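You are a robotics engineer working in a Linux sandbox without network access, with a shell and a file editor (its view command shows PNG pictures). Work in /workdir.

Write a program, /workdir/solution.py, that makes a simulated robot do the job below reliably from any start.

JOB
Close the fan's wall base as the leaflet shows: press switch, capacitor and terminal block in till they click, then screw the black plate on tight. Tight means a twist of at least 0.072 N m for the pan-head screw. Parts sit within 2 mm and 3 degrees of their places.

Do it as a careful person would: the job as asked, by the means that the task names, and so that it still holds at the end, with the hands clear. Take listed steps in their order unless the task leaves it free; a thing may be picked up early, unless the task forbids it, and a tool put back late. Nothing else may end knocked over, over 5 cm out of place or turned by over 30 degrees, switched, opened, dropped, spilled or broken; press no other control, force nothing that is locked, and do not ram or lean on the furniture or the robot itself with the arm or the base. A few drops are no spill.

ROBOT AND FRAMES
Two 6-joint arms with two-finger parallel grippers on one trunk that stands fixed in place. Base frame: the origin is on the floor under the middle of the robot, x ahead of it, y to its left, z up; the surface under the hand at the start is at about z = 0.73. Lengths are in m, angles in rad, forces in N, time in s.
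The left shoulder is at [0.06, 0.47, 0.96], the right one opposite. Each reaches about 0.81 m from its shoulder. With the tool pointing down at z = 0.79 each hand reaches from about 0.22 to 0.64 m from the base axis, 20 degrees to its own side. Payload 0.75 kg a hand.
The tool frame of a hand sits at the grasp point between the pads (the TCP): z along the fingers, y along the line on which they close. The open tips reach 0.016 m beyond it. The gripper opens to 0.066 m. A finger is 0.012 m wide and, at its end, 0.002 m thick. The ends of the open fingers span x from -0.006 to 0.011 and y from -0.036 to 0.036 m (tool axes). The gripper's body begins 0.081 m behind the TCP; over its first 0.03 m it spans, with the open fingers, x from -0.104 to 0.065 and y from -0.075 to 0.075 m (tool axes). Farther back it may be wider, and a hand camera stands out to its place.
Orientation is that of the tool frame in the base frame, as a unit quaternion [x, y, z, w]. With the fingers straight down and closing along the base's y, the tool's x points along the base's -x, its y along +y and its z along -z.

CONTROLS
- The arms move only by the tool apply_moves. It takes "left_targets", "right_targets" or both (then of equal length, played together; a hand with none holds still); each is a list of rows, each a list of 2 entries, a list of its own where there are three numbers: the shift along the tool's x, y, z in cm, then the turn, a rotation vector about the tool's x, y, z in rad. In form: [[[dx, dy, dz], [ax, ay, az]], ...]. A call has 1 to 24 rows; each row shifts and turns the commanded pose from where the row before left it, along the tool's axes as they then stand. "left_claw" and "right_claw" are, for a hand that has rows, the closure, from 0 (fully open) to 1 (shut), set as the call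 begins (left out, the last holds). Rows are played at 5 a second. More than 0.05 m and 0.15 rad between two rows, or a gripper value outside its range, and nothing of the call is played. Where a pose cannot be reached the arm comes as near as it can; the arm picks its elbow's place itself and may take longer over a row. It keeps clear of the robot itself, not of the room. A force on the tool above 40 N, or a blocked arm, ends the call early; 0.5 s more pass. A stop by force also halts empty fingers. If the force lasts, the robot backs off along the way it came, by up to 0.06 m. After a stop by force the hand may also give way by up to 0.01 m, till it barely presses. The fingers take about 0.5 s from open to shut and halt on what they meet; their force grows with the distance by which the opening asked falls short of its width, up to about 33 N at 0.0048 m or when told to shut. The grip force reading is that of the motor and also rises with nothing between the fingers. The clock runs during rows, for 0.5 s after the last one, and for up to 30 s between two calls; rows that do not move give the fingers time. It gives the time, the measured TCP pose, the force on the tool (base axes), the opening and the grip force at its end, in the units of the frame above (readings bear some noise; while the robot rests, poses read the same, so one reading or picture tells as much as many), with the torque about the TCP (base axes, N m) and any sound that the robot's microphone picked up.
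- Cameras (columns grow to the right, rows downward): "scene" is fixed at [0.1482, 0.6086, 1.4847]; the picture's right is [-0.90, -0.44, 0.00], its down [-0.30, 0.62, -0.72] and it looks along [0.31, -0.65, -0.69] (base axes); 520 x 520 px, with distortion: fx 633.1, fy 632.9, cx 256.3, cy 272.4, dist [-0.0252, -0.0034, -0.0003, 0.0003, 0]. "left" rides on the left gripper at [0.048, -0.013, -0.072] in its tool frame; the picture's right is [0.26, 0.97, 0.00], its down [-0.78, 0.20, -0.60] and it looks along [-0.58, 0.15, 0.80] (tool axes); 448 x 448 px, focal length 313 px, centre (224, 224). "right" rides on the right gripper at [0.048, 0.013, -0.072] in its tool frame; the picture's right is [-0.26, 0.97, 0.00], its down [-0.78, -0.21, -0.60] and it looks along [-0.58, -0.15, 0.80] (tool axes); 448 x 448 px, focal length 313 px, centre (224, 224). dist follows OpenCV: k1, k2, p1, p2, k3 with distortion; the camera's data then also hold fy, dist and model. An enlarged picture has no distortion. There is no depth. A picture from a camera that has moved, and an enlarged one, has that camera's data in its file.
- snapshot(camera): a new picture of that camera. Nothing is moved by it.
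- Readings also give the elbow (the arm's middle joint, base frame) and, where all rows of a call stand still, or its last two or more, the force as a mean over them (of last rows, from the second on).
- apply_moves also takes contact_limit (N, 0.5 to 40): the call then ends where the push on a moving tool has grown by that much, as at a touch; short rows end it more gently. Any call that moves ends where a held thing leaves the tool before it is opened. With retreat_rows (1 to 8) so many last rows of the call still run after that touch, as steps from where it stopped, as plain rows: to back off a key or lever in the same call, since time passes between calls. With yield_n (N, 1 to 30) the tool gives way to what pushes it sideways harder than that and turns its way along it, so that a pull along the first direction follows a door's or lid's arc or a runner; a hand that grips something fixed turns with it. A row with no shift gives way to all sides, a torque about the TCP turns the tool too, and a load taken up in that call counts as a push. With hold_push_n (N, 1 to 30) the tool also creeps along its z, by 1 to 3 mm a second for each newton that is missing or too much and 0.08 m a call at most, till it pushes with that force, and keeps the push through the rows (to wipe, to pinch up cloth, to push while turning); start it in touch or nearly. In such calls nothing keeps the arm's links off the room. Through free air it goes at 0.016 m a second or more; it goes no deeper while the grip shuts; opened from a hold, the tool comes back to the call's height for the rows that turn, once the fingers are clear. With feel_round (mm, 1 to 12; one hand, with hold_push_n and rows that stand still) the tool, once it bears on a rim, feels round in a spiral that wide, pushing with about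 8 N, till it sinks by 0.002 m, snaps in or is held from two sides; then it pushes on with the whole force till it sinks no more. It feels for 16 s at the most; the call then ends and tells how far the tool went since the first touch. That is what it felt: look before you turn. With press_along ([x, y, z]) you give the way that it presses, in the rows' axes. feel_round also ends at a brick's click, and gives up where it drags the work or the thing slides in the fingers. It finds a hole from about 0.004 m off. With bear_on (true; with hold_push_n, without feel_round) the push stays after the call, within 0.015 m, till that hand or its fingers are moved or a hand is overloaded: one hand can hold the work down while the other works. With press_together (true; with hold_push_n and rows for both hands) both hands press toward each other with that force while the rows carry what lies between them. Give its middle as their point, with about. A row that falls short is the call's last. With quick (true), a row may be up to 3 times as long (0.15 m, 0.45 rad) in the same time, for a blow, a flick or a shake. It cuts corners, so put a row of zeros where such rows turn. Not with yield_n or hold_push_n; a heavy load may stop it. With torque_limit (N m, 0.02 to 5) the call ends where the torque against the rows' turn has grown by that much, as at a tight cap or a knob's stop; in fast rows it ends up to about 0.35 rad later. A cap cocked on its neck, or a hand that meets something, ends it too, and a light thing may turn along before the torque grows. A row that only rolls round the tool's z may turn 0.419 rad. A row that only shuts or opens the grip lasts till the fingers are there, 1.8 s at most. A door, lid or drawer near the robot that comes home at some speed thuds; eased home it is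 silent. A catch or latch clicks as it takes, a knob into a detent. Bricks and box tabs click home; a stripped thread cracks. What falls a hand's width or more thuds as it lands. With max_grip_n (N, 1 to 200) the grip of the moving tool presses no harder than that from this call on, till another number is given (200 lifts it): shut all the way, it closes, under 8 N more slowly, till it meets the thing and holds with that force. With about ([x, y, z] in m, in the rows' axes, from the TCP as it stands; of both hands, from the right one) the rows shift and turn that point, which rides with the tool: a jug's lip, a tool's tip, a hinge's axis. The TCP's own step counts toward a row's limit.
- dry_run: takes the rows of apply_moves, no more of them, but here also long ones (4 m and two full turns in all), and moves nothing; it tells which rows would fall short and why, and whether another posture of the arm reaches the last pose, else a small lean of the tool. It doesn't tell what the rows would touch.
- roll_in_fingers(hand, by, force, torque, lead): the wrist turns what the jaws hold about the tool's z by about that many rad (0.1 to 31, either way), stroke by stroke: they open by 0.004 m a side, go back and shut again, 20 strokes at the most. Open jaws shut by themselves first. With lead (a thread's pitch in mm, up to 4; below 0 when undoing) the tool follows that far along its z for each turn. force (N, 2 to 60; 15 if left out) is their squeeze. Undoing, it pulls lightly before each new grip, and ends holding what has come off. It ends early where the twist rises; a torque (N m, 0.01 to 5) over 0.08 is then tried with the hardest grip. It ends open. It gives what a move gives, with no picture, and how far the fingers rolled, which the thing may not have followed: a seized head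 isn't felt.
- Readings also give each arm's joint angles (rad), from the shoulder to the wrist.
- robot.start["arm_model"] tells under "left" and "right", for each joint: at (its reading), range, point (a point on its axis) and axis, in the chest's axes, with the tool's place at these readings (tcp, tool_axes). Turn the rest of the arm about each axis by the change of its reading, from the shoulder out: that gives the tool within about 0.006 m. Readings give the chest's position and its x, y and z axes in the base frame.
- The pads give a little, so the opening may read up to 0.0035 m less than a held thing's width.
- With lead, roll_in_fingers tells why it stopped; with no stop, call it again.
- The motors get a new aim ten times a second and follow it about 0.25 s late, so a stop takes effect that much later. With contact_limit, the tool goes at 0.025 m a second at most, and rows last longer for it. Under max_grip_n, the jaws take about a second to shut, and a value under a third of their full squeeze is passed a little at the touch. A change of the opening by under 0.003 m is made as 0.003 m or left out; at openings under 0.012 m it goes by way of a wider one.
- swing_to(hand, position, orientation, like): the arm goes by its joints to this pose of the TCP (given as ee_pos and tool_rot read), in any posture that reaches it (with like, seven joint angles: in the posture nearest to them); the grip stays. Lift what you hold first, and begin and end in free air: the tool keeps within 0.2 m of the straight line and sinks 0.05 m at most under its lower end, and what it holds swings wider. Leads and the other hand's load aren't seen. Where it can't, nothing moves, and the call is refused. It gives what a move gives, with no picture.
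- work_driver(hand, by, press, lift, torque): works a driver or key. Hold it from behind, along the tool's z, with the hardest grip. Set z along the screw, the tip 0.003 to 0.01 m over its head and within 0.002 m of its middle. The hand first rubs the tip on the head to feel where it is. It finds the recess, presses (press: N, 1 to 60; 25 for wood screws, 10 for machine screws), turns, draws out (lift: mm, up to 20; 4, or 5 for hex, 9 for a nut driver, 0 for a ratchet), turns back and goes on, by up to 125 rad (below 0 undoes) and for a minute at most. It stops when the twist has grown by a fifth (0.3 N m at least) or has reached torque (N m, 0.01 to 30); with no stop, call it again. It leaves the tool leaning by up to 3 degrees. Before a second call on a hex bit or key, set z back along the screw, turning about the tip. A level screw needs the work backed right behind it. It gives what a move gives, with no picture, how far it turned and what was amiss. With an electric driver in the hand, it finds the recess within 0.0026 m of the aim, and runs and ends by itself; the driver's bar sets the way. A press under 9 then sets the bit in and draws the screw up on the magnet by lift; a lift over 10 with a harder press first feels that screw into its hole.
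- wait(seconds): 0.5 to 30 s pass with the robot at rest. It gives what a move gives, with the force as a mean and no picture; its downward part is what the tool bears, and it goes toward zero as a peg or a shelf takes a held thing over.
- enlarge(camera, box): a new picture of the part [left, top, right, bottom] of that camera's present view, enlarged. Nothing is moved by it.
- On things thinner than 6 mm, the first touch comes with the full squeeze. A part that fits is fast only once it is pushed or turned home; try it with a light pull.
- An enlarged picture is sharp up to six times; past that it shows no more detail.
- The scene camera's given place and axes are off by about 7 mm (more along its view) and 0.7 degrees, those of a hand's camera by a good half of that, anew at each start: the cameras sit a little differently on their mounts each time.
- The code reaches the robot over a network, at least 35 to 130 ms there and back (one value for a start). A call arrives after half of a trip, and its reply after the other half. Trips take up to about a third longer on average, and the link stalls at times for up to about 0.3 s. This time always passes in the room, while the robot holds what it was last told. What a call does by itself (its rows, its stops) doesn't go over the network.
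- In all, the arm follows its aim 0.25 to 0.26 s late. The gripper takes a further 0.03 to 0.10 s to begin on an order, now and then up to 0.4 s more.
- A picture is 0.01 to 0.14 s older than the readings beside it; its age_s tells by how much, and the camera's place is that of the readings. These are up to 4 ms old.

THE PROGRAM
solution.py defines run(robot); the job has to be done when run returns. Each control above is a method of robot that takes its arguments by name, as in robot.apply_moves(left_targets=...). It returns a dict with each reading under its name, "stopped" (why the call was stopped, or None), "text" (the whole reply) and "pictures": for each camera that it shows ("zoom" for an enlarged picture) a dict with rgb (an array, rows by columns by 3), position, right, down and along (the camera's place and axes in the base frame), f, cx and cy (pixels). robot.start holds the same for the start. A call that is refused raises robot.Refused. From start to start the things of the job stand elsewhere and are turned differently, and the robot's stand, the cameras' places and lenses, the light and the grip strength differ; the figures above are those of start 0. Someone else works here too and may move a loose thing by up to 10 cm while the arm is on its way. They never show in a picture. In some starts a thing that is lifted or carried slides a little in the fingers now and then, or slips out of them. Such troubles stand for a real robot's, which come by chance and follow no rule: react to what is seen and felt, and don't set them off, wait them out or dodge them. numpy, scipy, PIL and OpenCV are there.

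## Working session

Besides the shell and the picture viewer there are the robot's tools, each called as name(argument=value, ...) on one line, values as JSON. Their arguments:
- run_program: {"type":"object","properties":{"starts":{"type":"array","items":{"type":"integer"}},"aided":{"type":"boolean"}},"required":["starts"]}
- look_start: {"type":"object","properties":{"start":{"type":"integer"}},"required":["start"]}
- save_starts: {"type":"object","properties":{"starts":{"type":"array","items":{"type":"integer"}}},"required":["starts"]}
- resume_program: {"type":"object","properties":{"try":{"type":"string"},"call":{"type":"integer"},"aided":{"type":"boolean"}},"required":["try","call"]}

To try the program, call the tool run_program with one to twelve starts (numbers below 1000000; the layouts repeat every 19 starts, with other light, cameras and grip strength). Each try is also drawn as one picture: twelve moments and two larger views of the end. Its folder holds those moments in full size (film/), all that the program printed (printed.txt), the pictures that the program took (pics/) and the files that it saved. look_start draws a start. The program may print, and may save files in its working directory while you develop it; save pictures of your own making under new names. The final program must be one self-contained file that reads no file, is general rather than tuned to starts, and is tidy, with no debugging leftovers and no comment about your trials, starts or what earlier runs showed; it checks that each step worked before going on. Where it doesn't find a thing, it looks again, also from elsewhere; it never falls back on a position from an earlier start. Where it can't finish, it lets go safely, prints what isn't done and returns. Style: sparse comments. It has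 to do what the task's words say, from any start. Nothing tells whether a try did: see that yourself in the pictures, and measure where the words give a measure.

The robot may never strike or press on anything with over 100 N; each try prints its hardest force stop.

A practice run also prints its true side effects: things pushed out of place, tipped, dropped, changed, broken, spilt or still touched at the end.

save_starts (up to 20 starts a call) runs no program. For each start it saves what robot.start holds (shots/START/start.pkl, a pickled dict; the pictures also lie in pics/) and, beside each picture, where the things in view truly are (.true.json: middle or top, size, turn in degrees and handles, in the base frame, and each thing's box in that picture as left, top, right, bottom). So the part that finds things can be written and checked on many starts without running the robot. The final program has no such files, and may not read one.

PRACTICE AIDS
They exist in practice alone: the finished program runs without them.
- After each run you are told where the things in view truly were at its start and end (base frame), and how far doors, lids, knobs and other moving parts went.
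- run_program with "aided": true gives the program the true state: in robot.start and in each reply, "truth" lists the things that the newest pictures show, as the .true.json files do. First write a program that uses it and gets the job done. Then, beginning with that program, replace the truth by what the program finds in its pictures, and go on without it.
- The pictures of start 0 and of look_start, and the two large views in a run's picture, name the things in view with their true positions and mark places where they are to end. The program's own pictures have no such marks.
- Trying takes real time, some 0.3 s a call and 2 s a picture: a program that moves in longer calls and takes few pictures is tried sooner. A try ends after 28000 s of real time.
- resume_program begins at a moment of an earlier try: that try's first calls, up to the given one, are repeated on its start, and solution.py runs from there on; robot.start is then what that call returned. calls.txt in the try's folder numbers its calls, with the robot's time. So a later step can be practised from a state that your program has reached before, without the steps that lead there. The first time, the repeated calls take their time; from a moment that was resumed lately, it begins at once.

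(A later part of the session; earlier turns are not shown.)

View /workdir/tmp/m_scene_0.png

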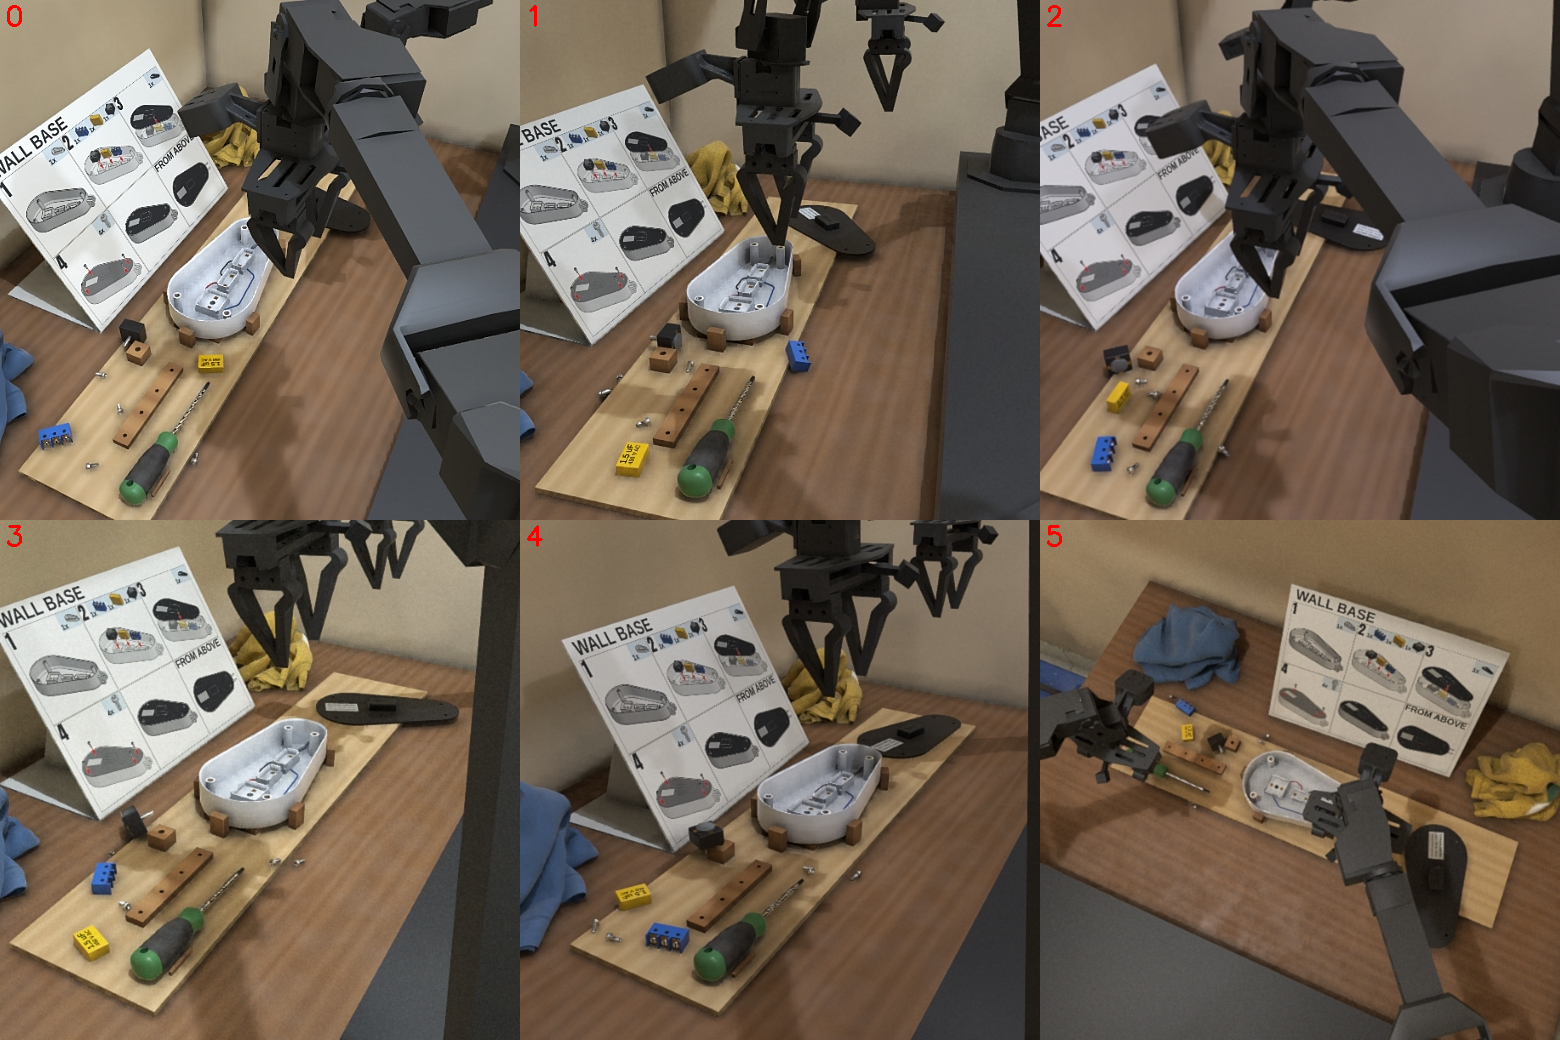

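View /workdir/tmp/m_scene_1.png

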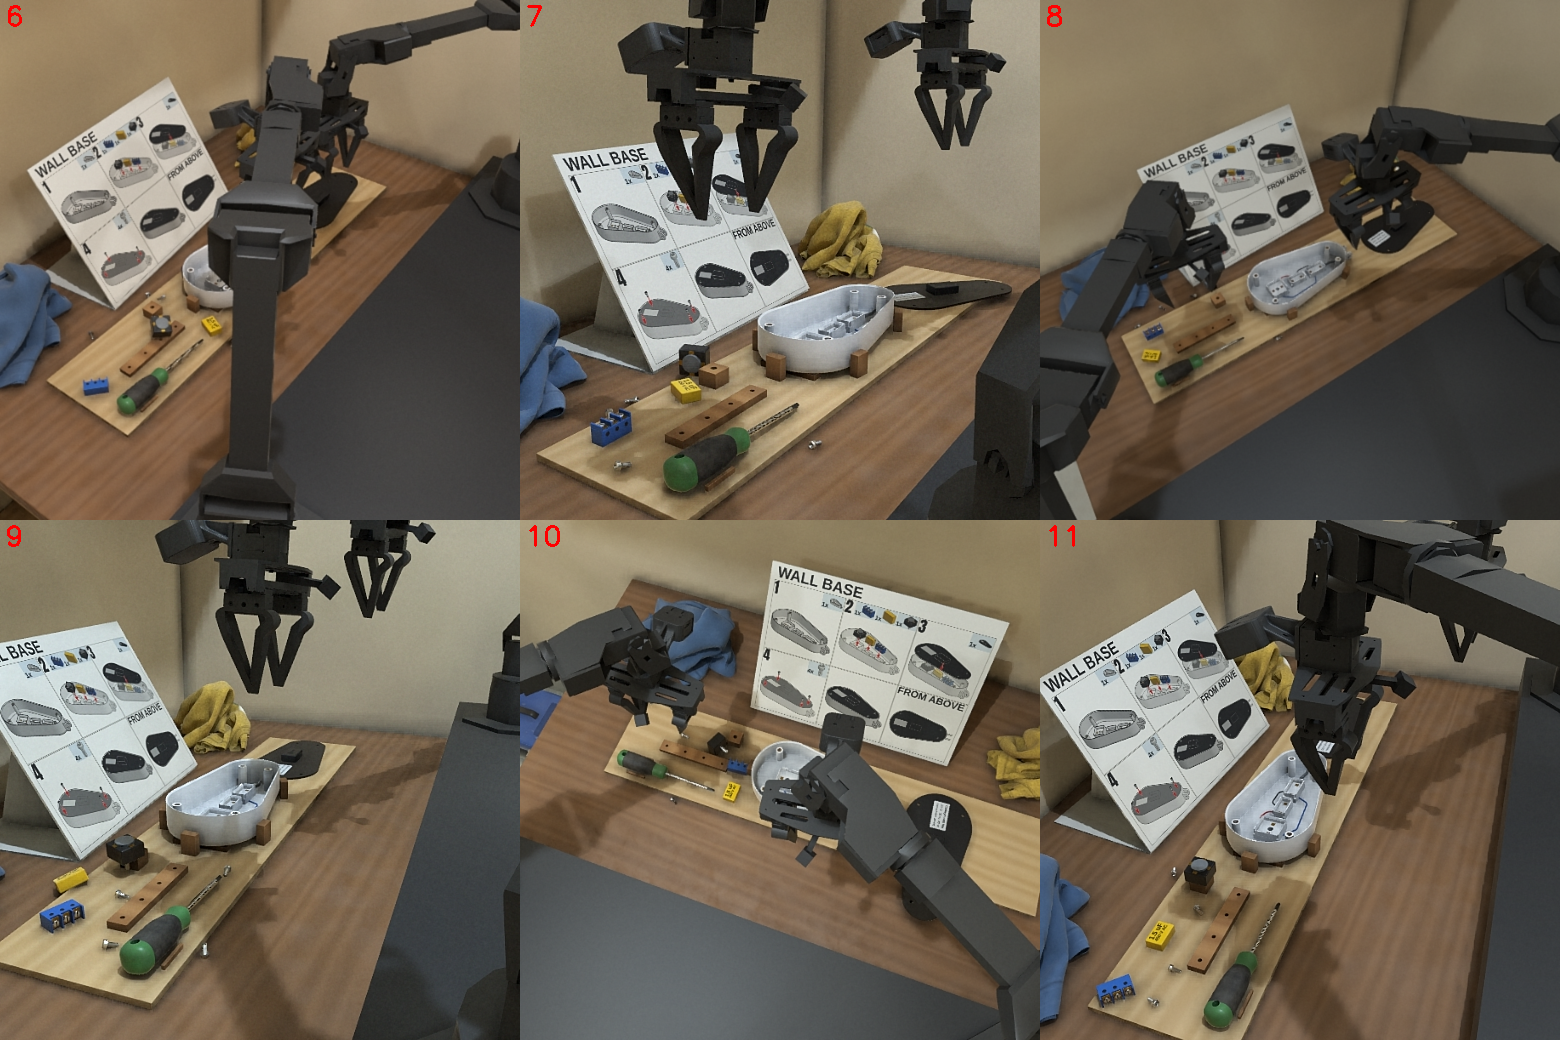

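View /workdir/tmp/m_scene_2.png

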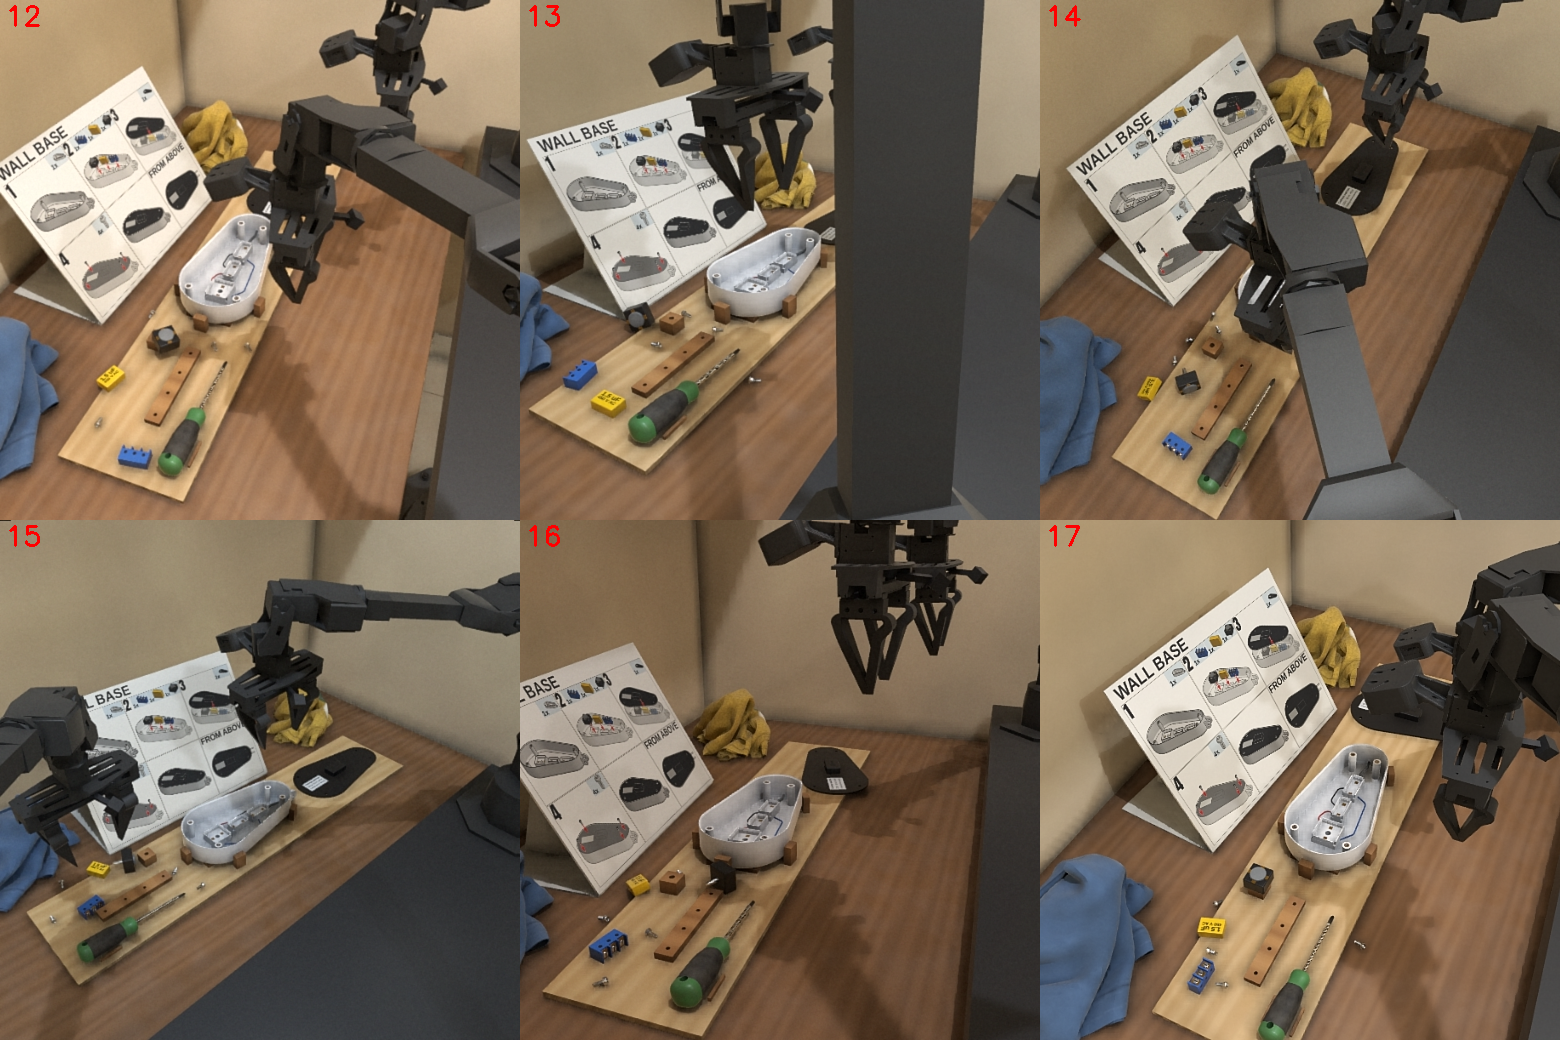

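```bash
cd /workdir; cat > solution.py <<'E'
import numpy as np, cv2, json, time
from scipy.spatial.transform import Rotation as Ro

def run(robot):
    st = robot.start
    print(st.keys())
    print([m for m in dir(robot) if not m.startswith('_')])
    def show(r, tag=''):
        print(tag, r['text'][:1500])
    def down(yaw=0., pitch=0.):
        R0 = np.array([[-1,0,0],[0,1,0],[0,0,-1.]])
        return Ro.from_euler('z', yaw, degrees=True).as_matrix() @ Ro.from_euler('y', pitch, degrees=True).as_matrix() @ R0
    def swing(h, p, R):
        r = robot.swing_to(hand=h, position=list(map(float,p)), orientation=list(map(float,Ro.from_matrix(R).as_quat())))
        show(r, 'swing')
        return r
    r = robot.enlarge(camera='scene', box=[0,40,260,300]); show(r,'enl'); print({k:(v if k!='rgb' else v.shape) for k,v in r['pictures']['zoom'].items()})
    swing('left', [0.35,0.30,0.95], down())
    swing('right', [0.45,-0.08,0.98], down(0,-25))
    r = robot.snapshot(camera='right'); show(r)
    for b in ([100,150,250,300],[200,150,350,300],[60,100,400,440]):
        robot.enlarge(camera='right', box=b)
    swing('right', [0.55,-0.04,0.93], down(0,30))
    r = robot.snapshot(camera='right')
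    robot.enlarge(camera='right', box=[112,112,336,336])
    swing('left', [0.50,0.23,0.88], down(0,20))
    r = robot.snapshot(camera='left')
    r = robot.apply_moves(left_targets=[[[0,0,0],[0,0,0]]]*3, left_claw=1.0); show(r,'claw'); print(r['pictures'].keys())
    r = robot.apply_moves(left_targets=[[[0,0,1],[0,0,0]]], left_claw=0.5); show(r,'mv')
    r = robot.apply_moves(left_targets=[[[0,0,0],[0,0,0]]]); show(r,'mv')
    r = robot.apply_moves(left_targets=[[[0,0,0],[0,0,0]]]); show(r,'mv')
    r = robot.apply_moves(left_targets=[[[0,0,-1],[0,0,0]]]); show(r,'mv')
E
```

```text
(no output)
```

run_program(starts=[0], aided=true)

```text
start 0: the program crashed; ended at 3 s after 8 calls; force stops 0; side effects: none; picture: runs/002_start0/film.png
truly, at the start (base frame, m): black hanger plate middle [0.481, -0.304, 0.748], turned 176.0 degrees; rotary switch block middle [0.593, 0.128, 0.756], turned -18.0 degrees; plug-in capacitor middle [0.463, 0.116, 0.746], turned -152.0 degrees; terminal block middle [0.591, 0.313, 0.747], turned -136.0 degrees; pan-head screw middle [0.542, 0.237, 0.743], turned -41.0 degrees; pan-head screw middle [0.523, 0.325, 0.743], turned -135.0 degrees; pan-head screw middle [0.412, 0.254, 0.733], turned -167.0 degrees; pan-head screw middle [0.6, 0.2, 0.743], turned 2.0 degrees; open base housing middle [0.513, -0.054, 0.769], turned -90.0 degrees; cradle board middle [0.513, -0.058, 0.749], turned -90.0 degrees; green screwdriver middle [0.451, 0.247, 0.754], turned -90.0 degrees; wall base leaflet middle [0.746, -0.083, 0.863], turned -91.0 degrees
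truly, at the end (base frame, m): black hanger plate middle [0.481, -0.304, 0.748], turned 176.0 degrees; rotary switch block middle [0.593, 0.128, 0.756], turned -18.0 degrees; plug-in capacitor middle [0.463, 0.116, 0.746], turned -152.0 degrees; terminal block middle [0.591, 0.313, 0.747], turned -136.0 degrees; pan-head screw middle [0.542, 0.237, 0.743], turned -41.0 degrees; pan-head screw middle [0.523, 0.325, 0.743], turned -135.0 degrees; pan-head screw middle [0.412, 0.254, 0.733], turned -167.0 degrees; pan-head screw middle [0.6, 0.2, 0.743], turned 2.0 degrees; green screwdriver middle [0.451, 0.247, 0.754], turned -90.0 degrees; open base housing middle [0.513, -0.054, 0.769], turned -90.0 degrees; cradle board middle [0.513, -0.058, 0.749], turned -90.0 degrees; wall base leaflet middle [0.746, -0.083, 0.863], turned -91.0 degrees; blue shorts middle [0.752, 0.333, 0.763], its own corners (two of the hem, then the upper outer ends) [[0.804, 0.324, 0.731], [0.799, 0.441, 0.731], [0.691, 0.455, 0.733], [0.664, 0.306, 0.733]], the middle of its top edge [0.736, 0.411, 0.731], 18% lying open
6, 1.4847]), 'right': array([-0.8992, -0.4376,  0.    ]), 'down': array([-0.304 ,  0.6246, -0.7193]), 'along': array([ 0.3147, -0.6468, -0.6947]), 'f': 1256.1, 'cx': 512.6, 'cy': 464.8, 'age_s': 0.09, 'rgb': (520, 520, 3)}
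swing time: 1.5
left_ee_pos: [0.3479, 0.2989, 0.9418]
left_tool_rot: [0.001, 1.0, 0.008, -0.01]
left_contact_force: [5.6, -5.3, 0.0]
left_ft_torque: [0.02, 0.05, 0.17]
left_finger_gap: 0.0661
left_gripper_force: 0.0
left_joint angles: [0.538, 0.014, 0.0, 1.958, -0.002, 1.194, 0.536]
left_elbow: [0.115, 0.4369, 1.2588]
right_ee_pos: [0.3285, -0.1264, 0.991]
right_tool_rot: [-0.003, 1.0, -0.01, -0.009]
right_contact_force: [-1.7, -2.8, -1.7]
right_ft_torque: [0.02, -0.06, 0.01]
right_finger_gap: 0.0661
right_gripper_force: 0.1
right_joint angles: [0.908, 0.293, 0.0, 1.408, 0.002, 1.466, 0.901]
right_elbow: [0.1491, -0.357, 1.2301]
chest position: [-0.0001, -0.0, 0.9599]
chest axes: [[1.0, 0.0, 0.0], [0.0, 1.0, 0.0], [0.0, 0.0, 1.0]]
swing time: 2.7
left_ee_pos: [0.3477, 0.2991, 0.9414]
left_tool_rot: [0.001, 1.0, 0.008, -0.01]
left_contact_force: [6.0, -5.3, 0.7]
left_ft_torque: [0.04, 0.09, 0.13]
left_finger_gap: 0.0661
left_gripper_force: 0.1
left_joint angles: [0.538, 0.014, 0.0, 1.962, -0.002, 1.192, 0.536]
left_elbow: [0.115, 0.4369, 1.2588]
right_ee_pos: [0.4444, -0.0824, 0.9678]
right_tool_rot: [-0.005, 0.979, -0.01, 0.202]
right_contact_force: [-7.6, -9.0, -2.0]
right_ft_torque: [-0.1, 0.1, 0.04]
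right_finger_gap: 0.0661
right_gripper_force: 0.1
right_joint angles: [0.908, 0.513, 0.0, 1.194, -0.351, 1.211, 0.984]
right_elbow: [0.183, -0.3129, 1.1921]
chest position: [-0.0001, -0.0, 0.9599]
chest axes: [[1.0, 0.0, 0.0], [0.0, 1.0, 0.0], [0.0, 0.0, 1.0]]
 taken
Traceback (most recent call last):
  File "solution.py", line 23, in run
    swing('right', [0.55,-0.04,0.93], down(0,30))
    ~~~~~^^^^^^^^^^^^^^^^^^^^^^^^^^^^^^^^^^^^^^^^
  File "solution.py", line 14, in swing
    r = robot.swing_to(hand=h, position=list(map(float,p)), orientation=list(map(float,Ro.from_matrix(R).as_quat())))
Refused: it found no way there; nothing moved
```

```bash
cd /workdir; ls -R runs/002_start0; head -c 1500 runs/002_start0/printed.txt; cat runs/002_start0/calls.txt
```

```text
runs/002_start0:
calls.txt
film
film.png
pics
printed.txt
solution.py

runs/002_start0/film:
00_0s.png
01_0s.png
02_0s.png
03_0s.png
04_0s.png
05_0s.png
06_3s.png
07_3s.png
08_3s.png
09_3s.png
10_3s.png
11_3s.png

runs/002_start0/pics:
000_left.json
000_left.png
000_right.json
000_right.png
000_scene.json
000_scene.png
001_zoom.json
001_zoom.png
004_right.json
004_right.png
005_zoom.json
005_zoom.png
006_zoom.json
006_zoom.png
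007_zoom.json
007_zoom.png
dict_keys(['stopped', 'text', 'time', 'left_ee_pos', 'left_tool_rot', 'left_contact_force', 'left_ft_torque', 'left_finger_gap', 'left_gripper_force', 'left_joint angles', 'left_elbow', 'right_ee_pos', 'right_tool_rot', 'right_contact_force', 'right_ft_torque', 'right_finger_gap', 'right_gripper_force', 'right_joint angles', 'right_elbow', 'chest position', 'chest axes', 'truth', 'pictures', 'arm_model'])
['Refused', 'start']
enl 1.98 times; it has an f, cx and cy of its own
{'position': array([0.1482, 0.6086, 1.4847]), 'right': array([-0.8992, -0.4376,  0.    ]), 'down': array([-0.304 ,  0.6246, -0.7193]), 'along': array([ 0.3147, -0.6468, -0.6947]), 'f': 1256.1, 'cx': 512.6, 'cy': 464.8, 'age_s': 0.09, 'rgb': (520, 520, 3)}
swing time: 1.5
left_ee_pos: [0.3479, 0.2989, 0.9418]
left_tool_rot: [0.001, 1.0, 0.008, -0.01]
left_contact_force: [5.6, -5.3, 0.0]
left_ft_torque: [0.02, 0.05, 0.17]
left_finger_gap: 0.0661
left_gripper_force: 0.0
left_joint angles: [0.538, 0.014, 0.0, 1.958, -0.002, 1.194, 0.536]
left_elbow: [0.115, 0.4369, 1.2588]
right_ee_pos: [0.3285, -0.1264, 0.991]
right_tool_rot: [-0.003, 1.0, -0.01, -0.009]
right_contact_force: [-1.7, -2.8, -1.7]
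right_ft_torque: [0.02, -0.06, 0.01]
right_finger_gap: 0.0661
right_gripper_force: 0.1
right_joint angles: [0.908, 0.293, 0.0, 1.408, 0.002, 1.466, 0.901]
right_elbow: [0.1491, -0.357, 1.2301]
chest position: [-0.0001, -0.0, 0.9599]
chest axes: [[1.0, 0.0, 0.0], [0.0, 1.0, 0.0], [0.0, 0.0, 1.0]]
swing time: 2.7
left_ee1 0.1 s enlarge
2 1.5 s swing_to
3 2.7 s swing_to
4 2.8 s snapshot
5 2.8 s enlarge
6 2.9 s enlarge
7 3.0 s enlarge
```

View /workdir/runs/002_start0/pics/004_right.png

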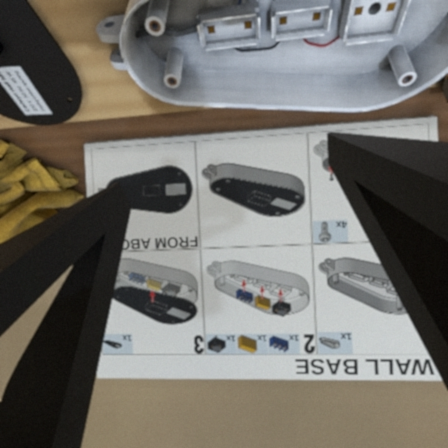

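View /workdir/runs/002_start0/pics/006_zoom.png

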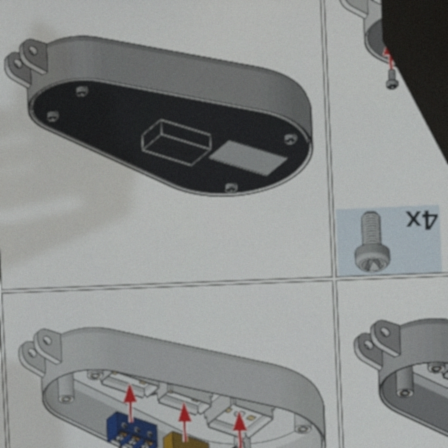

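View /workdir/runs/002_start0/pics/001_zoom.png

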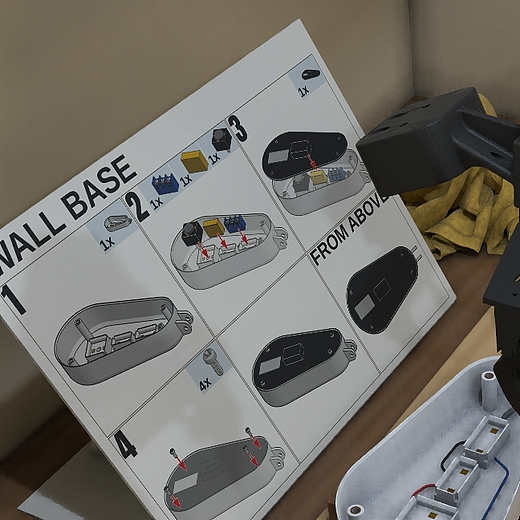

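```bash
mkdir -p /workdir/src; cd /workdir; cat > src/kin.py <<'E'
import numpy as np
from scipy.spatial.transform import Rotation as Ro

def rot(v):
    return Ro.from_rotvec(np.asarray(v, float)).as_matrix()
def rx(a): return rot([a,0,0])
def ry(a): return rot([0,a,0])
def rz(a): return rot([0,0,a])
D=np.pi/180
LO=np.array([-3.054,-1.815,0.035,-3.054,-1.8326,-3.054]); HI=np.array([3.054,1.2217,3.1067,3.054,2.199,3.054])
class Kin:
    def __init__(s, hand):
        s.sg = -1. if hand=='left' else 1.
        s.S=np.array([0.06,-0.47*s.sg,0.96])
    def fk(s,q):
        R=rz(s.sg*q[0])@ry(q[1])
        p=s.S+R@[0.05955,0,0.3]
        R=R@ry(q[2])
        p=p+R@[0,0,0.3]
        R=R@rz(s.sg*q[3])@ry(q[4])@rz(s.sg*q[5])
        return p+R@[0,0,0.1997],R
    def ik(s,p,R,flip=False):
        w=np.asarray(p)-R[:,2]*0.1997-s.S
        h=np.arctan2(w[1],w[0]); r=np.hypot(w[0],w[1]); d=np.linalg.norm(w)
        a=np.hypot(0.05955,0.3); b=0.3; off=np.arctan2(0.05955,0.3)
        c=(d*d-a*a-b*b)/(2*a*b)
        if c>1: return None
        e=np.arccos(c)
        u=np.arctan2(r,w[2])-np.arctan2(b*np.sin(e),a+b*np.cos(e))
        q1=u-off; q2=e+off
        M=(rz(h)@ry(q1+q2)).T@R
        q4=np.arccos(np.clip(M[2,2],-1,1)); q3=np.arctan2(M[1,2],M[0,2]); q5=np.arctan2(M[2,1],-M[2,0])
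        if flip:
            q4=-q4; q3=(q3+2*np.pi)%(2*np.pi)-np.pi; q5=(q5+2*np.pi)%(2*np.pi)-np.pi
        return np.array([s.sg*h,q1,q2,s.sg*q3,q4,s.sg*q5])
if __name__=='__main__':
    import pickle
    for st in (0,1,5):
        d=pickle.load(open(f'/workdir/shots/{st}/start.pkl','rb'))
        for h in ('left','right'):
            k=Kin(h); m=d['arm_model'][h]; q=np.array(m['at'])[[0,1,3,4,5,6]]
            p,R=k.fk(q); print(h,p-[0,0,.96]-m['tcp'],np.abs(R.T-np.array(m['tool_axes'])).max(), np.abs(k.ik(p,R)-q).max())
    k=Kin('right'); q=np.array([0.908, 0.513, 1.194, -0.351, 1.211, 0.984]); p,R=k.fk(q); print(p,Ro.from_matrix(R).as_quat())
E
python3 src/kin.py
cat > build.py <<'E'
import sys,re
out=''
for f in sys.argv[1:]:
    t=open(f).read()
    t=t.split("if __name__=='__main__':")[0]
    t=re.sub(r'^from (kin|dev|arm|vis)\w* import .*\n','',t,flags=re.M)
    out+=t+'\n'
open('/workdir/solution.py','w').write(out)
E
```

```text
left [-2.44945693e-05  3.55227791e-05  9.84354718e-05] 0.0008484788679497296 1.1102230246251565e-15
right [-7.70053644e-05  3.91539225e-05  4.76573138e-05] 0.0009549330518185779 4.440892098500626e-16
left [-1.15461151e-04  2.02112603e-05  7.87677941e-05] 0.0008570679597256717 4.440892098500626e-16
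right [-8.36242938e-05 -5.72447961e-05  1.57676976e-05] 0.0008912145940148091 4.440892098500626e-16
left [-7.14911978e-05  9.25735450e-06  4.81158853e-05] 0.0008482462945744694 6.661338147750939e-16
right [-3.76325921e-05  7.07565674e-06  1.00141995e-04] 0.000793475740577896 2.220446049250313e-16
[ 0.44427157 -0.08216506  0.96798296] [-0.00565371  0.97941439 -0.00990749  0.20153741]
```

```bash
cd /workdir; cat > src/dev.py <<'E'
from kin import *
import json, time, cv2
CAMP={'left':np.array([0.048,-0.013,-0.072]),'right':np.array([0.048,0.013,-0.072])}
CAMA={'left':np.array([-0.58,0.15,0.80]),'right':np.array([-0.58,-0.15,0.80])}
R0=np.array([[-1,0,0],[0,1,0],[0,0,-1.]])
def ori(yaw=0.,pitch=0.,roll=0.):
    # lean outward by pitch toward heading yaw, then roll about the tool's z
    return rz(yaw*D)@ry(-pitch*D)@R0@rz(roll*D)
class Dev:
    def __init__(s,robot):
        s.r=robot; s.last=robot.start; s.k={h:Kin(h) for h in ('left','right')}
        s.cmd={h:s.pose(h) for h in s.k}
    def q(s,h): return np.array(s.last[h+'_joint angles'])[[0,1,3,4,5,6]]
    def pose(s,h): return np.array(s.last[h+'_ee_pos']),Ro.from_quat(s.last[h+'_tool_rot']).as_matrix()
    def rep(s,h,tag=''):
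        r=s.last; p,R=s.pose(h); pc,Rc=s.cmd[h]
        qc=s.k[h].ik(pc,Rc,s.q(h)[4]<0)
        print(tag,h,'t',r['time'],'p',p,'err',np.round((p-pc)*1000,1),'dq',None if qc is None else np.round((s.q(h)-qc)*1000),'F',r[h+'_contact_force'],'T',r[h+'_ft_torque'],'gap',r[h+'_finger_gap'],r[h+'_gripper_force'],r['stopped'])
    def ok(s,h,p,R):
        for fl in (False,True):
            q=s.k[h].ik(p,R,fl)
            if q is not None and (q>LO+.03).all() and (q<HI-.03).all(): return q
    def swing(s,h,p,R):
        q=s.ok(h,p,R)
        if q is None: print('no ik',h,p); return False
        try:
            s.last=s.r.swing_to(hand=h,position=list(map(float,p)),orientation=list(map(float,Ro.from_matrix(R).as_quat())),like=[float(v) for v in np.insert(q,2,0)])
        except s.r.Refused as e:
            print('refused',e); return False
        s.cmd[h]=(np.array(p,float),R); s.rep(h,'swing'); return True
    def go(s,h,p,R=None,n=None,still=0,**kw):
        pc,Rc=s.cmd[h]; R=Rc if R is None else R; p=np.array(p,float)
        w=Ro.from_matrix(Rc.T@R).as_rotvec()
        n=n or max(1,int(np.ceil(max(np.linalg.norm(p-pc)/0.03,np.linalg.norm(w)/0.14))))
        rows=[]
        for i in range(n):
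            Ri=Rc@rot(w*i/n)
            rows.append([(Ri.T@(p-pc)/n*100).tolist(),(w/n).tolist()])
        rows+=[[[0,0,0],[0,0,0]]]*still
        if 'claw' in kw: kw[h+'_claw']=kw.pop('claw')
        for i in range(0,len(rows),24):
            s.last=s.r.apply_moves(**{h+'_targets':rows[i:i+24]},**kw)
        s.cmd[h]=(p,R); s.rep(h,'go')
        return s.last
    def view(s,h,target,dist,R):
        a=CAMA[h]/np.linalg.norm(CAMA[h])
        return np.array(target)-R@(CAMP[h]+a*dist)
    def shots(s,h,boxes=()):
        s.r.snapshot(camera=h)
        for b in boxes: s.r.enlarge(camera=h,box=list(b))
E
cat > tmp/e1.py <<'E'
def run(robot):
    d=Dev(robot)
    d.swing('left',[0.35,0.30,0.95],ori(-30))
    for i in range(2): r=d.go('left',d.cmd['left'][0]); print(r.get('pictures',{}).keys())
    for i in range(3): d.go('left',d.cmd['left'][0]+[0.004,0,0])
    for i in range(6): d.go('left',d.cmd['left'][0]-[0.004,0,0])
    for i in range(4): d.go('left',d.cmd['left'][0]+[0,0,0.004])
    for i in range(4): d.go('left',d.cmd['left'][0]-[0,0,0.004])
    print(d.last['text'])
    H=np.array([0.513,-0.054,0.77])
    quad=[(74,74,224,224),(224,74,374,224),(74,224,224,374),(224,224,374,374)]
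    for yaw,pitch,roll,dist,tg in ((45,0,45,0.26,H),(45,30,160,0.26,H),(45,35,-140,0.18,H+[0,0.04,0]),(45,10,-45,0.22,H)):
        R=ori(yaw,pitch,roll)
        if d.swing('right',d.view('right',tg,dist,R),R):
            d.shots('right',quad)
E
python3 build.py src/kin.py src/dev.py tmp/e1.py
```

```text
(no output)
```

run_program(starts=[0])

```text
start 0: the program ran to its end; ended at 28 s after 44 calls; force stops 0; side effects: none; picture: runs/003_start0/film.png
truly, at the start (base frame, m): black hanger plate middle [0.481, -0.304, 0.748], turned 176.0 degrees; rotary switch block middle [0.593, 0.128, 0.756], turned -18.0 degrees; plug-in capacitor middle [0.463, 0.116, 0.746], turned -152.0 degrees; terminal block middle [0.591, 0.313, 0.747], turned -136.0 degrees; pan-head screw middle [0.542, 0.237, 0.743], turned -41.0 degrees; pan-head screw middle [0.523, 0.325, 0.743], turned -135.0 degrees; pan-head screw middle [0.412, 0.254, 0.733], turned -167.0 degrees; pan-head screw middle [0.6, 0.2, 0.743], turned 2.0 degrees; open base housing middle [0.513, -0.054, 0.769], turned -90.0 degrees; cradle board middle [0.513, -0.058, 0.749], turned -90.0 degrees; green screwdriver middle [0.451, 0.247, 0.754], turned -90.0 degrees; wall base leaflet middle [0.746, -0.083, 0.863], turned -91.0 degrees
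truly, at the end (base frame, m): black hanger plate middle [0.481, -0.304, 0.748], turned 176.0 degrees; rotary switch block middle [0.593, 0.128, 0.756], turned -18.0 degrees; plug-in capacitor middle [0.463, 0.116, 0.746], turned -152.0 degrees; terminal block middle [0.591, 0.313, 0.747], turned -136.0 degrees; pan-head screw middle [0.542, 0.237, 0.743], turned -41.0 degrees; pan-head screw middle [0.523, 0.325, 0.743], turned -135.0 degrees; pan-head screw middle [0.412, 0.254, 0.733], turned -167.0 degrees; pan-head screw middle [0.6, 0.2, 0.743], turned 2.0 degrees; open base housing middle [0.513, -0.054, 0.769], turned -90.0 degrees; cradle board middle [0.513, -0.058, 0.749], turned -90.0 degrees; green screwdriver middle [0.451, 0.247, 0.754], turned -90.0 degrees; wall base leaflet middle [0.746, -0.083, 0.863], turned -91.0 degrees; yellow t-shirt middle [0.729, -0.453, 0.765], its own corners (two of the hem, then the upper outer ends) [[0.81, -0.458, 0.732], [0.734, -0.476, 0.731], [0.713, -0.355, 0.731], [0.79, -0.526, 0.733]], the middle of its top edge [0.637, -0.4, 0.732], 17% lying open
3345 0.304  0.9454] err [ -3.5   4.  -12.6] dq [-4. 25. 18.  0. -3. -6.] F [1.5, 0.4, -4.5] T [-0.08, -0.09, -0.05] gap 0.0661 0.2 None
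go left t 12.2 p [0.3346 0.3041 0.9499] err [ -3.4   4.1 -12.1] dq [-4. 23. 18.  0. -2. -6.] F [1.5, -0.5, -6.3] T [-0.08, -0.05, -0.04] gap 0.0661 0.0 None
go left t 13.0 p [0.3347 0.3037 0.9538] err [ -3.3   3.7 -12.2] dq [-4. 23. 17.  0. -2. -6.] F [1.7, 1.0, -5.3] T [-0.04, -0.08, -0.07] gap 0.0661 0.1 None
go left t 13.8 p [0.3361 0.3028 0.954 ] err [-1.9  2.8 -8. ] dq [-4. 19.  8.  0.  5. -6.] F [0.4, 1.4, -2.1] T [0.06, 0.12, -0.08] gap 0.0661 0.0 None
go left t 14.5 p [0.3382 0.3013 0.954 ] err [ 0.2  1.3 -4. ] dq [-3. 14. -1.  0.  4. -4.] F [3.7, -1.0, 2.5] T [0.02, 0.1, -0.1] gap 0.0661 0.0 None
go left t 15.3 p [0.3386 0.3005 0.9523] err [ 0.6  0.5 -1.7] dq [-3.  9. -5.  0.  6. -4.] F [0.3, 0.0, 3.5] T [-0.02, 0.09, -0.07] gap 0.0661 0.1 None
go left t 16.1 p [0.3382 0.3009 0.9495] err [ 0.2  0.9 -0.5] dq [-3.  6. -4.  0.  9. -4.] F [0.5, 0.0, 3.4] T [0.04, 0.08, -0.06] gap 0.0661 0.1 None
time: 16.1
left_ee_pos: [0.3382, 0.3009, 0.9495]
left_tool_rot: [0.259, 0.966, 0.001, -0.004]
left_contact_force: [0.5, 0.0, 3.4]
left_ft_torque: [0.04, 0.08, -0.06]
left_finger_gap: 0.0661
left_gripper_force: 0.1
left_joint angles: [0.546, -0.033, 0.0, 1.99, 0.0, 1.196, 0.021]
left_elbow: [0.102, 0.444, 1.262]
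right_ee_pos: [0.3287, -0.126, 0.9913]
right_tool_rot: [-0.003, 1.0, -0.009, -0.009]
right_contact_force: [-2.1, -2.2, -0.3]
right_ft_torque: [0.0, -0.04, 0.0]
right_finger_gap: 0.0661
right_gripper_force: 0.0
right_joint angles: [0.908, 0.295, 0.0, 1.407, 0.003, 1.466, 0.901]
right_elbow: [0.1491, -0.357, 1.2301]
left joints allow a turn about the tool's z of: [2.967, -2.967]
chest position: [-0.0001, -0.0, 0.9599]
chest axes: [[1.0, 0.0, 0.0], [0.0, 1.0, 0.0], [0.0, 0.0, 1.0]]
swing right t 17.6 p [ 0.4054 -0.0298  0.8943] err [ -4.7  -1.8 -11.8] dq [ 3. 14. 12.  3.  4. -2.] F [-12.6, -14.8, -2.3] T [0.08, -0.06, -0.1] gap 0.0661 0.1 None
swing right t 20.0 p [ 0.5183 -0.0307  0.9146] err [ -3.6  -0.8 -26.1] dq [  2.  39.   1.   1.  10. -12.] F [8.5, 7.8, -1.7] T [-0.05, 0.01, 0.08] gap 0.0661 0.2 None
swing right t 25.0 p [ 0.5326 -0.0572  0.839 ] err [-4.3 -0.5 -9.7] dq [ 4. 11.  4. -3.  6.  8.] F [-1.4, -0.9, 2.6] T [0.14, -0.01, -0.12] gap 0.0661 0.1 None
swing right t 27.3 p [ 0.4763 -0.1458  0.841 ] err [ -4.7  -0.1 -19.3] dq [ 6. 35.  3.  2. -5. -9.] F [9.6, 7.5, -2.5] T [0.13, -0.02, 0.05] gap 0.0661 0.1 None
```

```bash
cd /workdir; head -16 runs/003_start0/printed.txt; ls runs/003_start0/pics | grep png | tr '\n' ' '; cat > mont.py <<'E'
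import sys,cv2,numpy as np,glob
# mont.py run out cols scale ids...
run,out,cols,sc=sys.argv[1],sys.argv[2],int(sys.argv[3]),float(sys.argv[4])
d=glob.glob(f'/workdir/runs/{run}*')[0]
ims=[]
for i in sys.argv[5:]:
    for f in sorted(glob.glob(f'{d}/pics/{int(i):03d}_*.png')):
        im=cv2.resize(cv2.imread(f),(int(448*sc),int(448*sc)),interpolation=cv2.INTER_CUBIC if sc>=1 else cv2.INTER_AREA)
        cv2.putText(im,i,(3,16),0,0.55,(0,0,255),1); ims.append(im)
while len(ims)%cols: ims.append(ims[0]*0)
cv2.imwrite(f'/workdir/tmp/{out}.png',np.vstack([np.hstack(ims[i:i+cols]) for i in range(0,len(ims),cols)]))
E
python3 mont.py 003 a 2 1 22 28 34 40;  python3 mont.py 003 b 2 1 35 36 37 38
```

```text
swing left t 1.5 p [0.3487 0.2991 0.9421] err [-1.3 -0.9 -7.9] dq [ 4. 26. -5.  0. 10.  5.] F [5.7, -5.1, 0.1] T [0.05, 0.03, 0.15] gap 0.0661 0.0 None
go left t 2.2 p [0.3482 0.2994 0.9417] err [-1.8 -0.6 -8.3] dq [ 4. 23.  1.  0.  4.  5.] F [6.3, -5.3, 0.7] T [-0.01, 0.08, 0.14] gap 0.0661 0.1 None
dict_keys([])
go left t 3.0 p [0.3481 0.2997 0.9419] err [-1.9 -0.3 -8.1] dq [ 4. 23.  1.  0.  4.  5.] F [6.7, -5.0, 0.0] T [0.04, 0.12, 0.14] gap 0.0661 0.1 None
dict_keys([])
go left t 3.8 p [0.3488 0.3006 0.9419] err [-5.2  0.6 -8.1] dq [ 7. 13. 14.  0.  2.  6.] F [-4.0, 1.1, -1.5] T [-0.02, 0.01, 0.15] gap 0.0661 0.0 None
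go left t 4.5 p [0.3527 0.3004 0.9443] err [-5.3  0.4 -5.7] dq [ 7.  5. 14.  0.  2.  5.] F [-6.7, 3.4, -0.6] T [-0.07, -0.06, 0.13] gap 0.0661 0.0 None
go left t 5.3 p [0.3568 0.3003 0.9443] err [-5.2  0.3 -5.7] dq [ 7.  5. 13.  0.  3.  6.] F [-5.6, 2.4, -1.8] T [-0.08, -0.04, 0.13] gap 0.0661 0.1 None
go left t 6.1 p [0.3573 0.3    0.9443] err [-0.7  0.  -5.7] dq [ 2. 17. -0.  0.  2.  0.] F [2.8, -2.1, 3.1] T [0.02, 0.09, 0.06] gap 0.0661 0.1 None
go left t 6.8 p [0.3551 0.3012 0.9424] err [ 1.1  1.2 -7.6] dq [-4. 27. -4.  0.  4. -6.] F [7.7, -3.7, -0.1] T [-0.02, -0.06, -0.14] gap 0.0661 0.2 None
go left t 7.6 p [0.3495 0.3023 0.9416] err [-0.5  2.3 -8.4] dq [-5. 23.  2.  0.  4. -7.] F [6.8, -3.7, 0.0] T [-0.01, 0.08, -0.09] gap 0.0661 0.1 None
go left t 8.4 p [0.3458 0.3019 0.9416] err [-0.2  1.9 -8.4] dq [-4. 23.  1.  0.  3. -6.] F [7.6, -4.1, -0.1] T [0.08, 0.09, -0.1] gap 0.0661 0.1 None
go left t 9.2 p [0.3424 0.303  0.9418] err [ 0.4  3.  -8.2] dq [-9. 24.  1.  0.  1. -9.] F [7.7, -3.7, -0.2] T [0.01, 0.11, -0.06] gap 0.0661 0.1 None
go left t 9.9 p [0.3384 0.3027 0.9409] err [ 0.4  2.7 -9.1] dq [-8. 25.  3.  0.  0. -8.] F [7.8, -3.0, -0.9] T [0.03, 0.12, -0.1] gap 0.0661 0.0 None
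go left t 10.7 p [0.3358 0.3032 0.9426] err [ -2.2   3.2 -11.4] dq [-4. 25. 11.  0. -1. -6.] F [3.3, 0.0, -4.1] T [-0.07, -0.11, -0.11] gap 0.0661 0.0 None
go left t 11.5 p [0.3345 0.304  0.9454] err [ -3.5   4.  -12.6] dq [-4. 25. 18.  0. -3. -6.] F [1.5, 0.4, -4.5] T [-0.08, -0.09, -0.05] gap 0.0661 0.2 None
000_left.png 000_right.png 000_scene.png 025_right.png 026_zoom.png 027_zoom.png 028_zoom.png 029_zoom.png 031_right.png 032_zoom.png 033_zoom.png 034_zoom.png 035_zoom.png 038_right.png 039_zoom.png 040_zoom.png 041_zoom.png 042_zoom.png 044_right.png 045_zoom.png 046_zoom.png 047_zoom.png 048_zoom.png 
```

View /workdir/tmp/a.png

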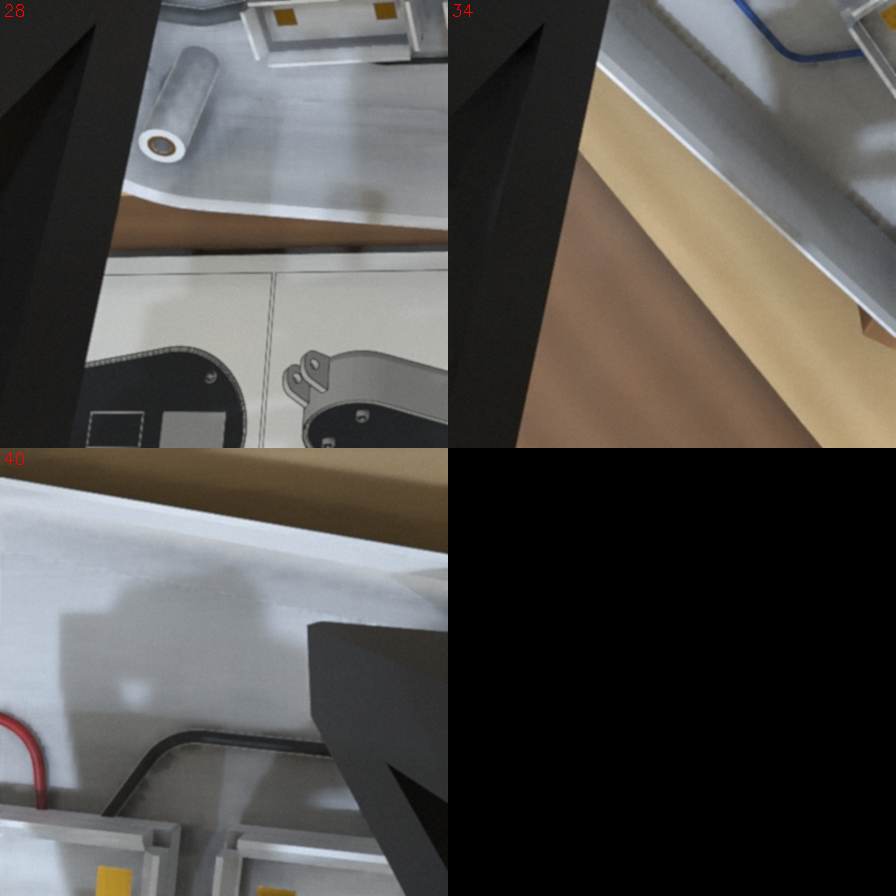

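View /workdir/tmp/b.png

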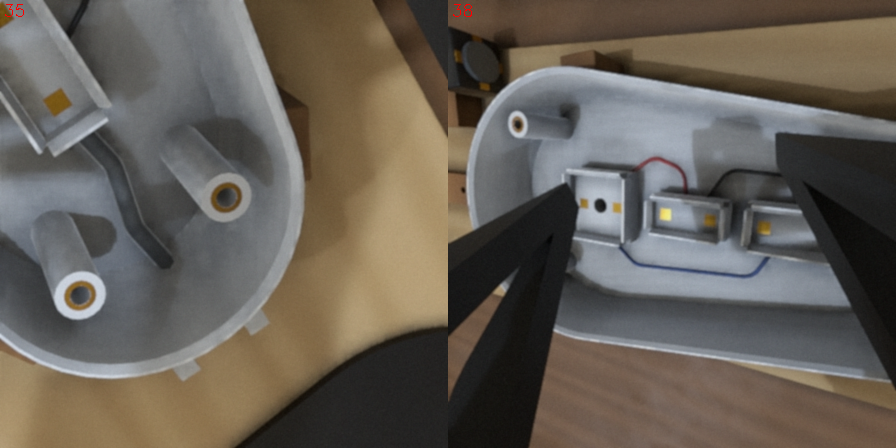

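```bash
cd /workdir; python3 mont.py 003 a 3 1 25 31 44 39 41 42
```

```text
(no output)
```

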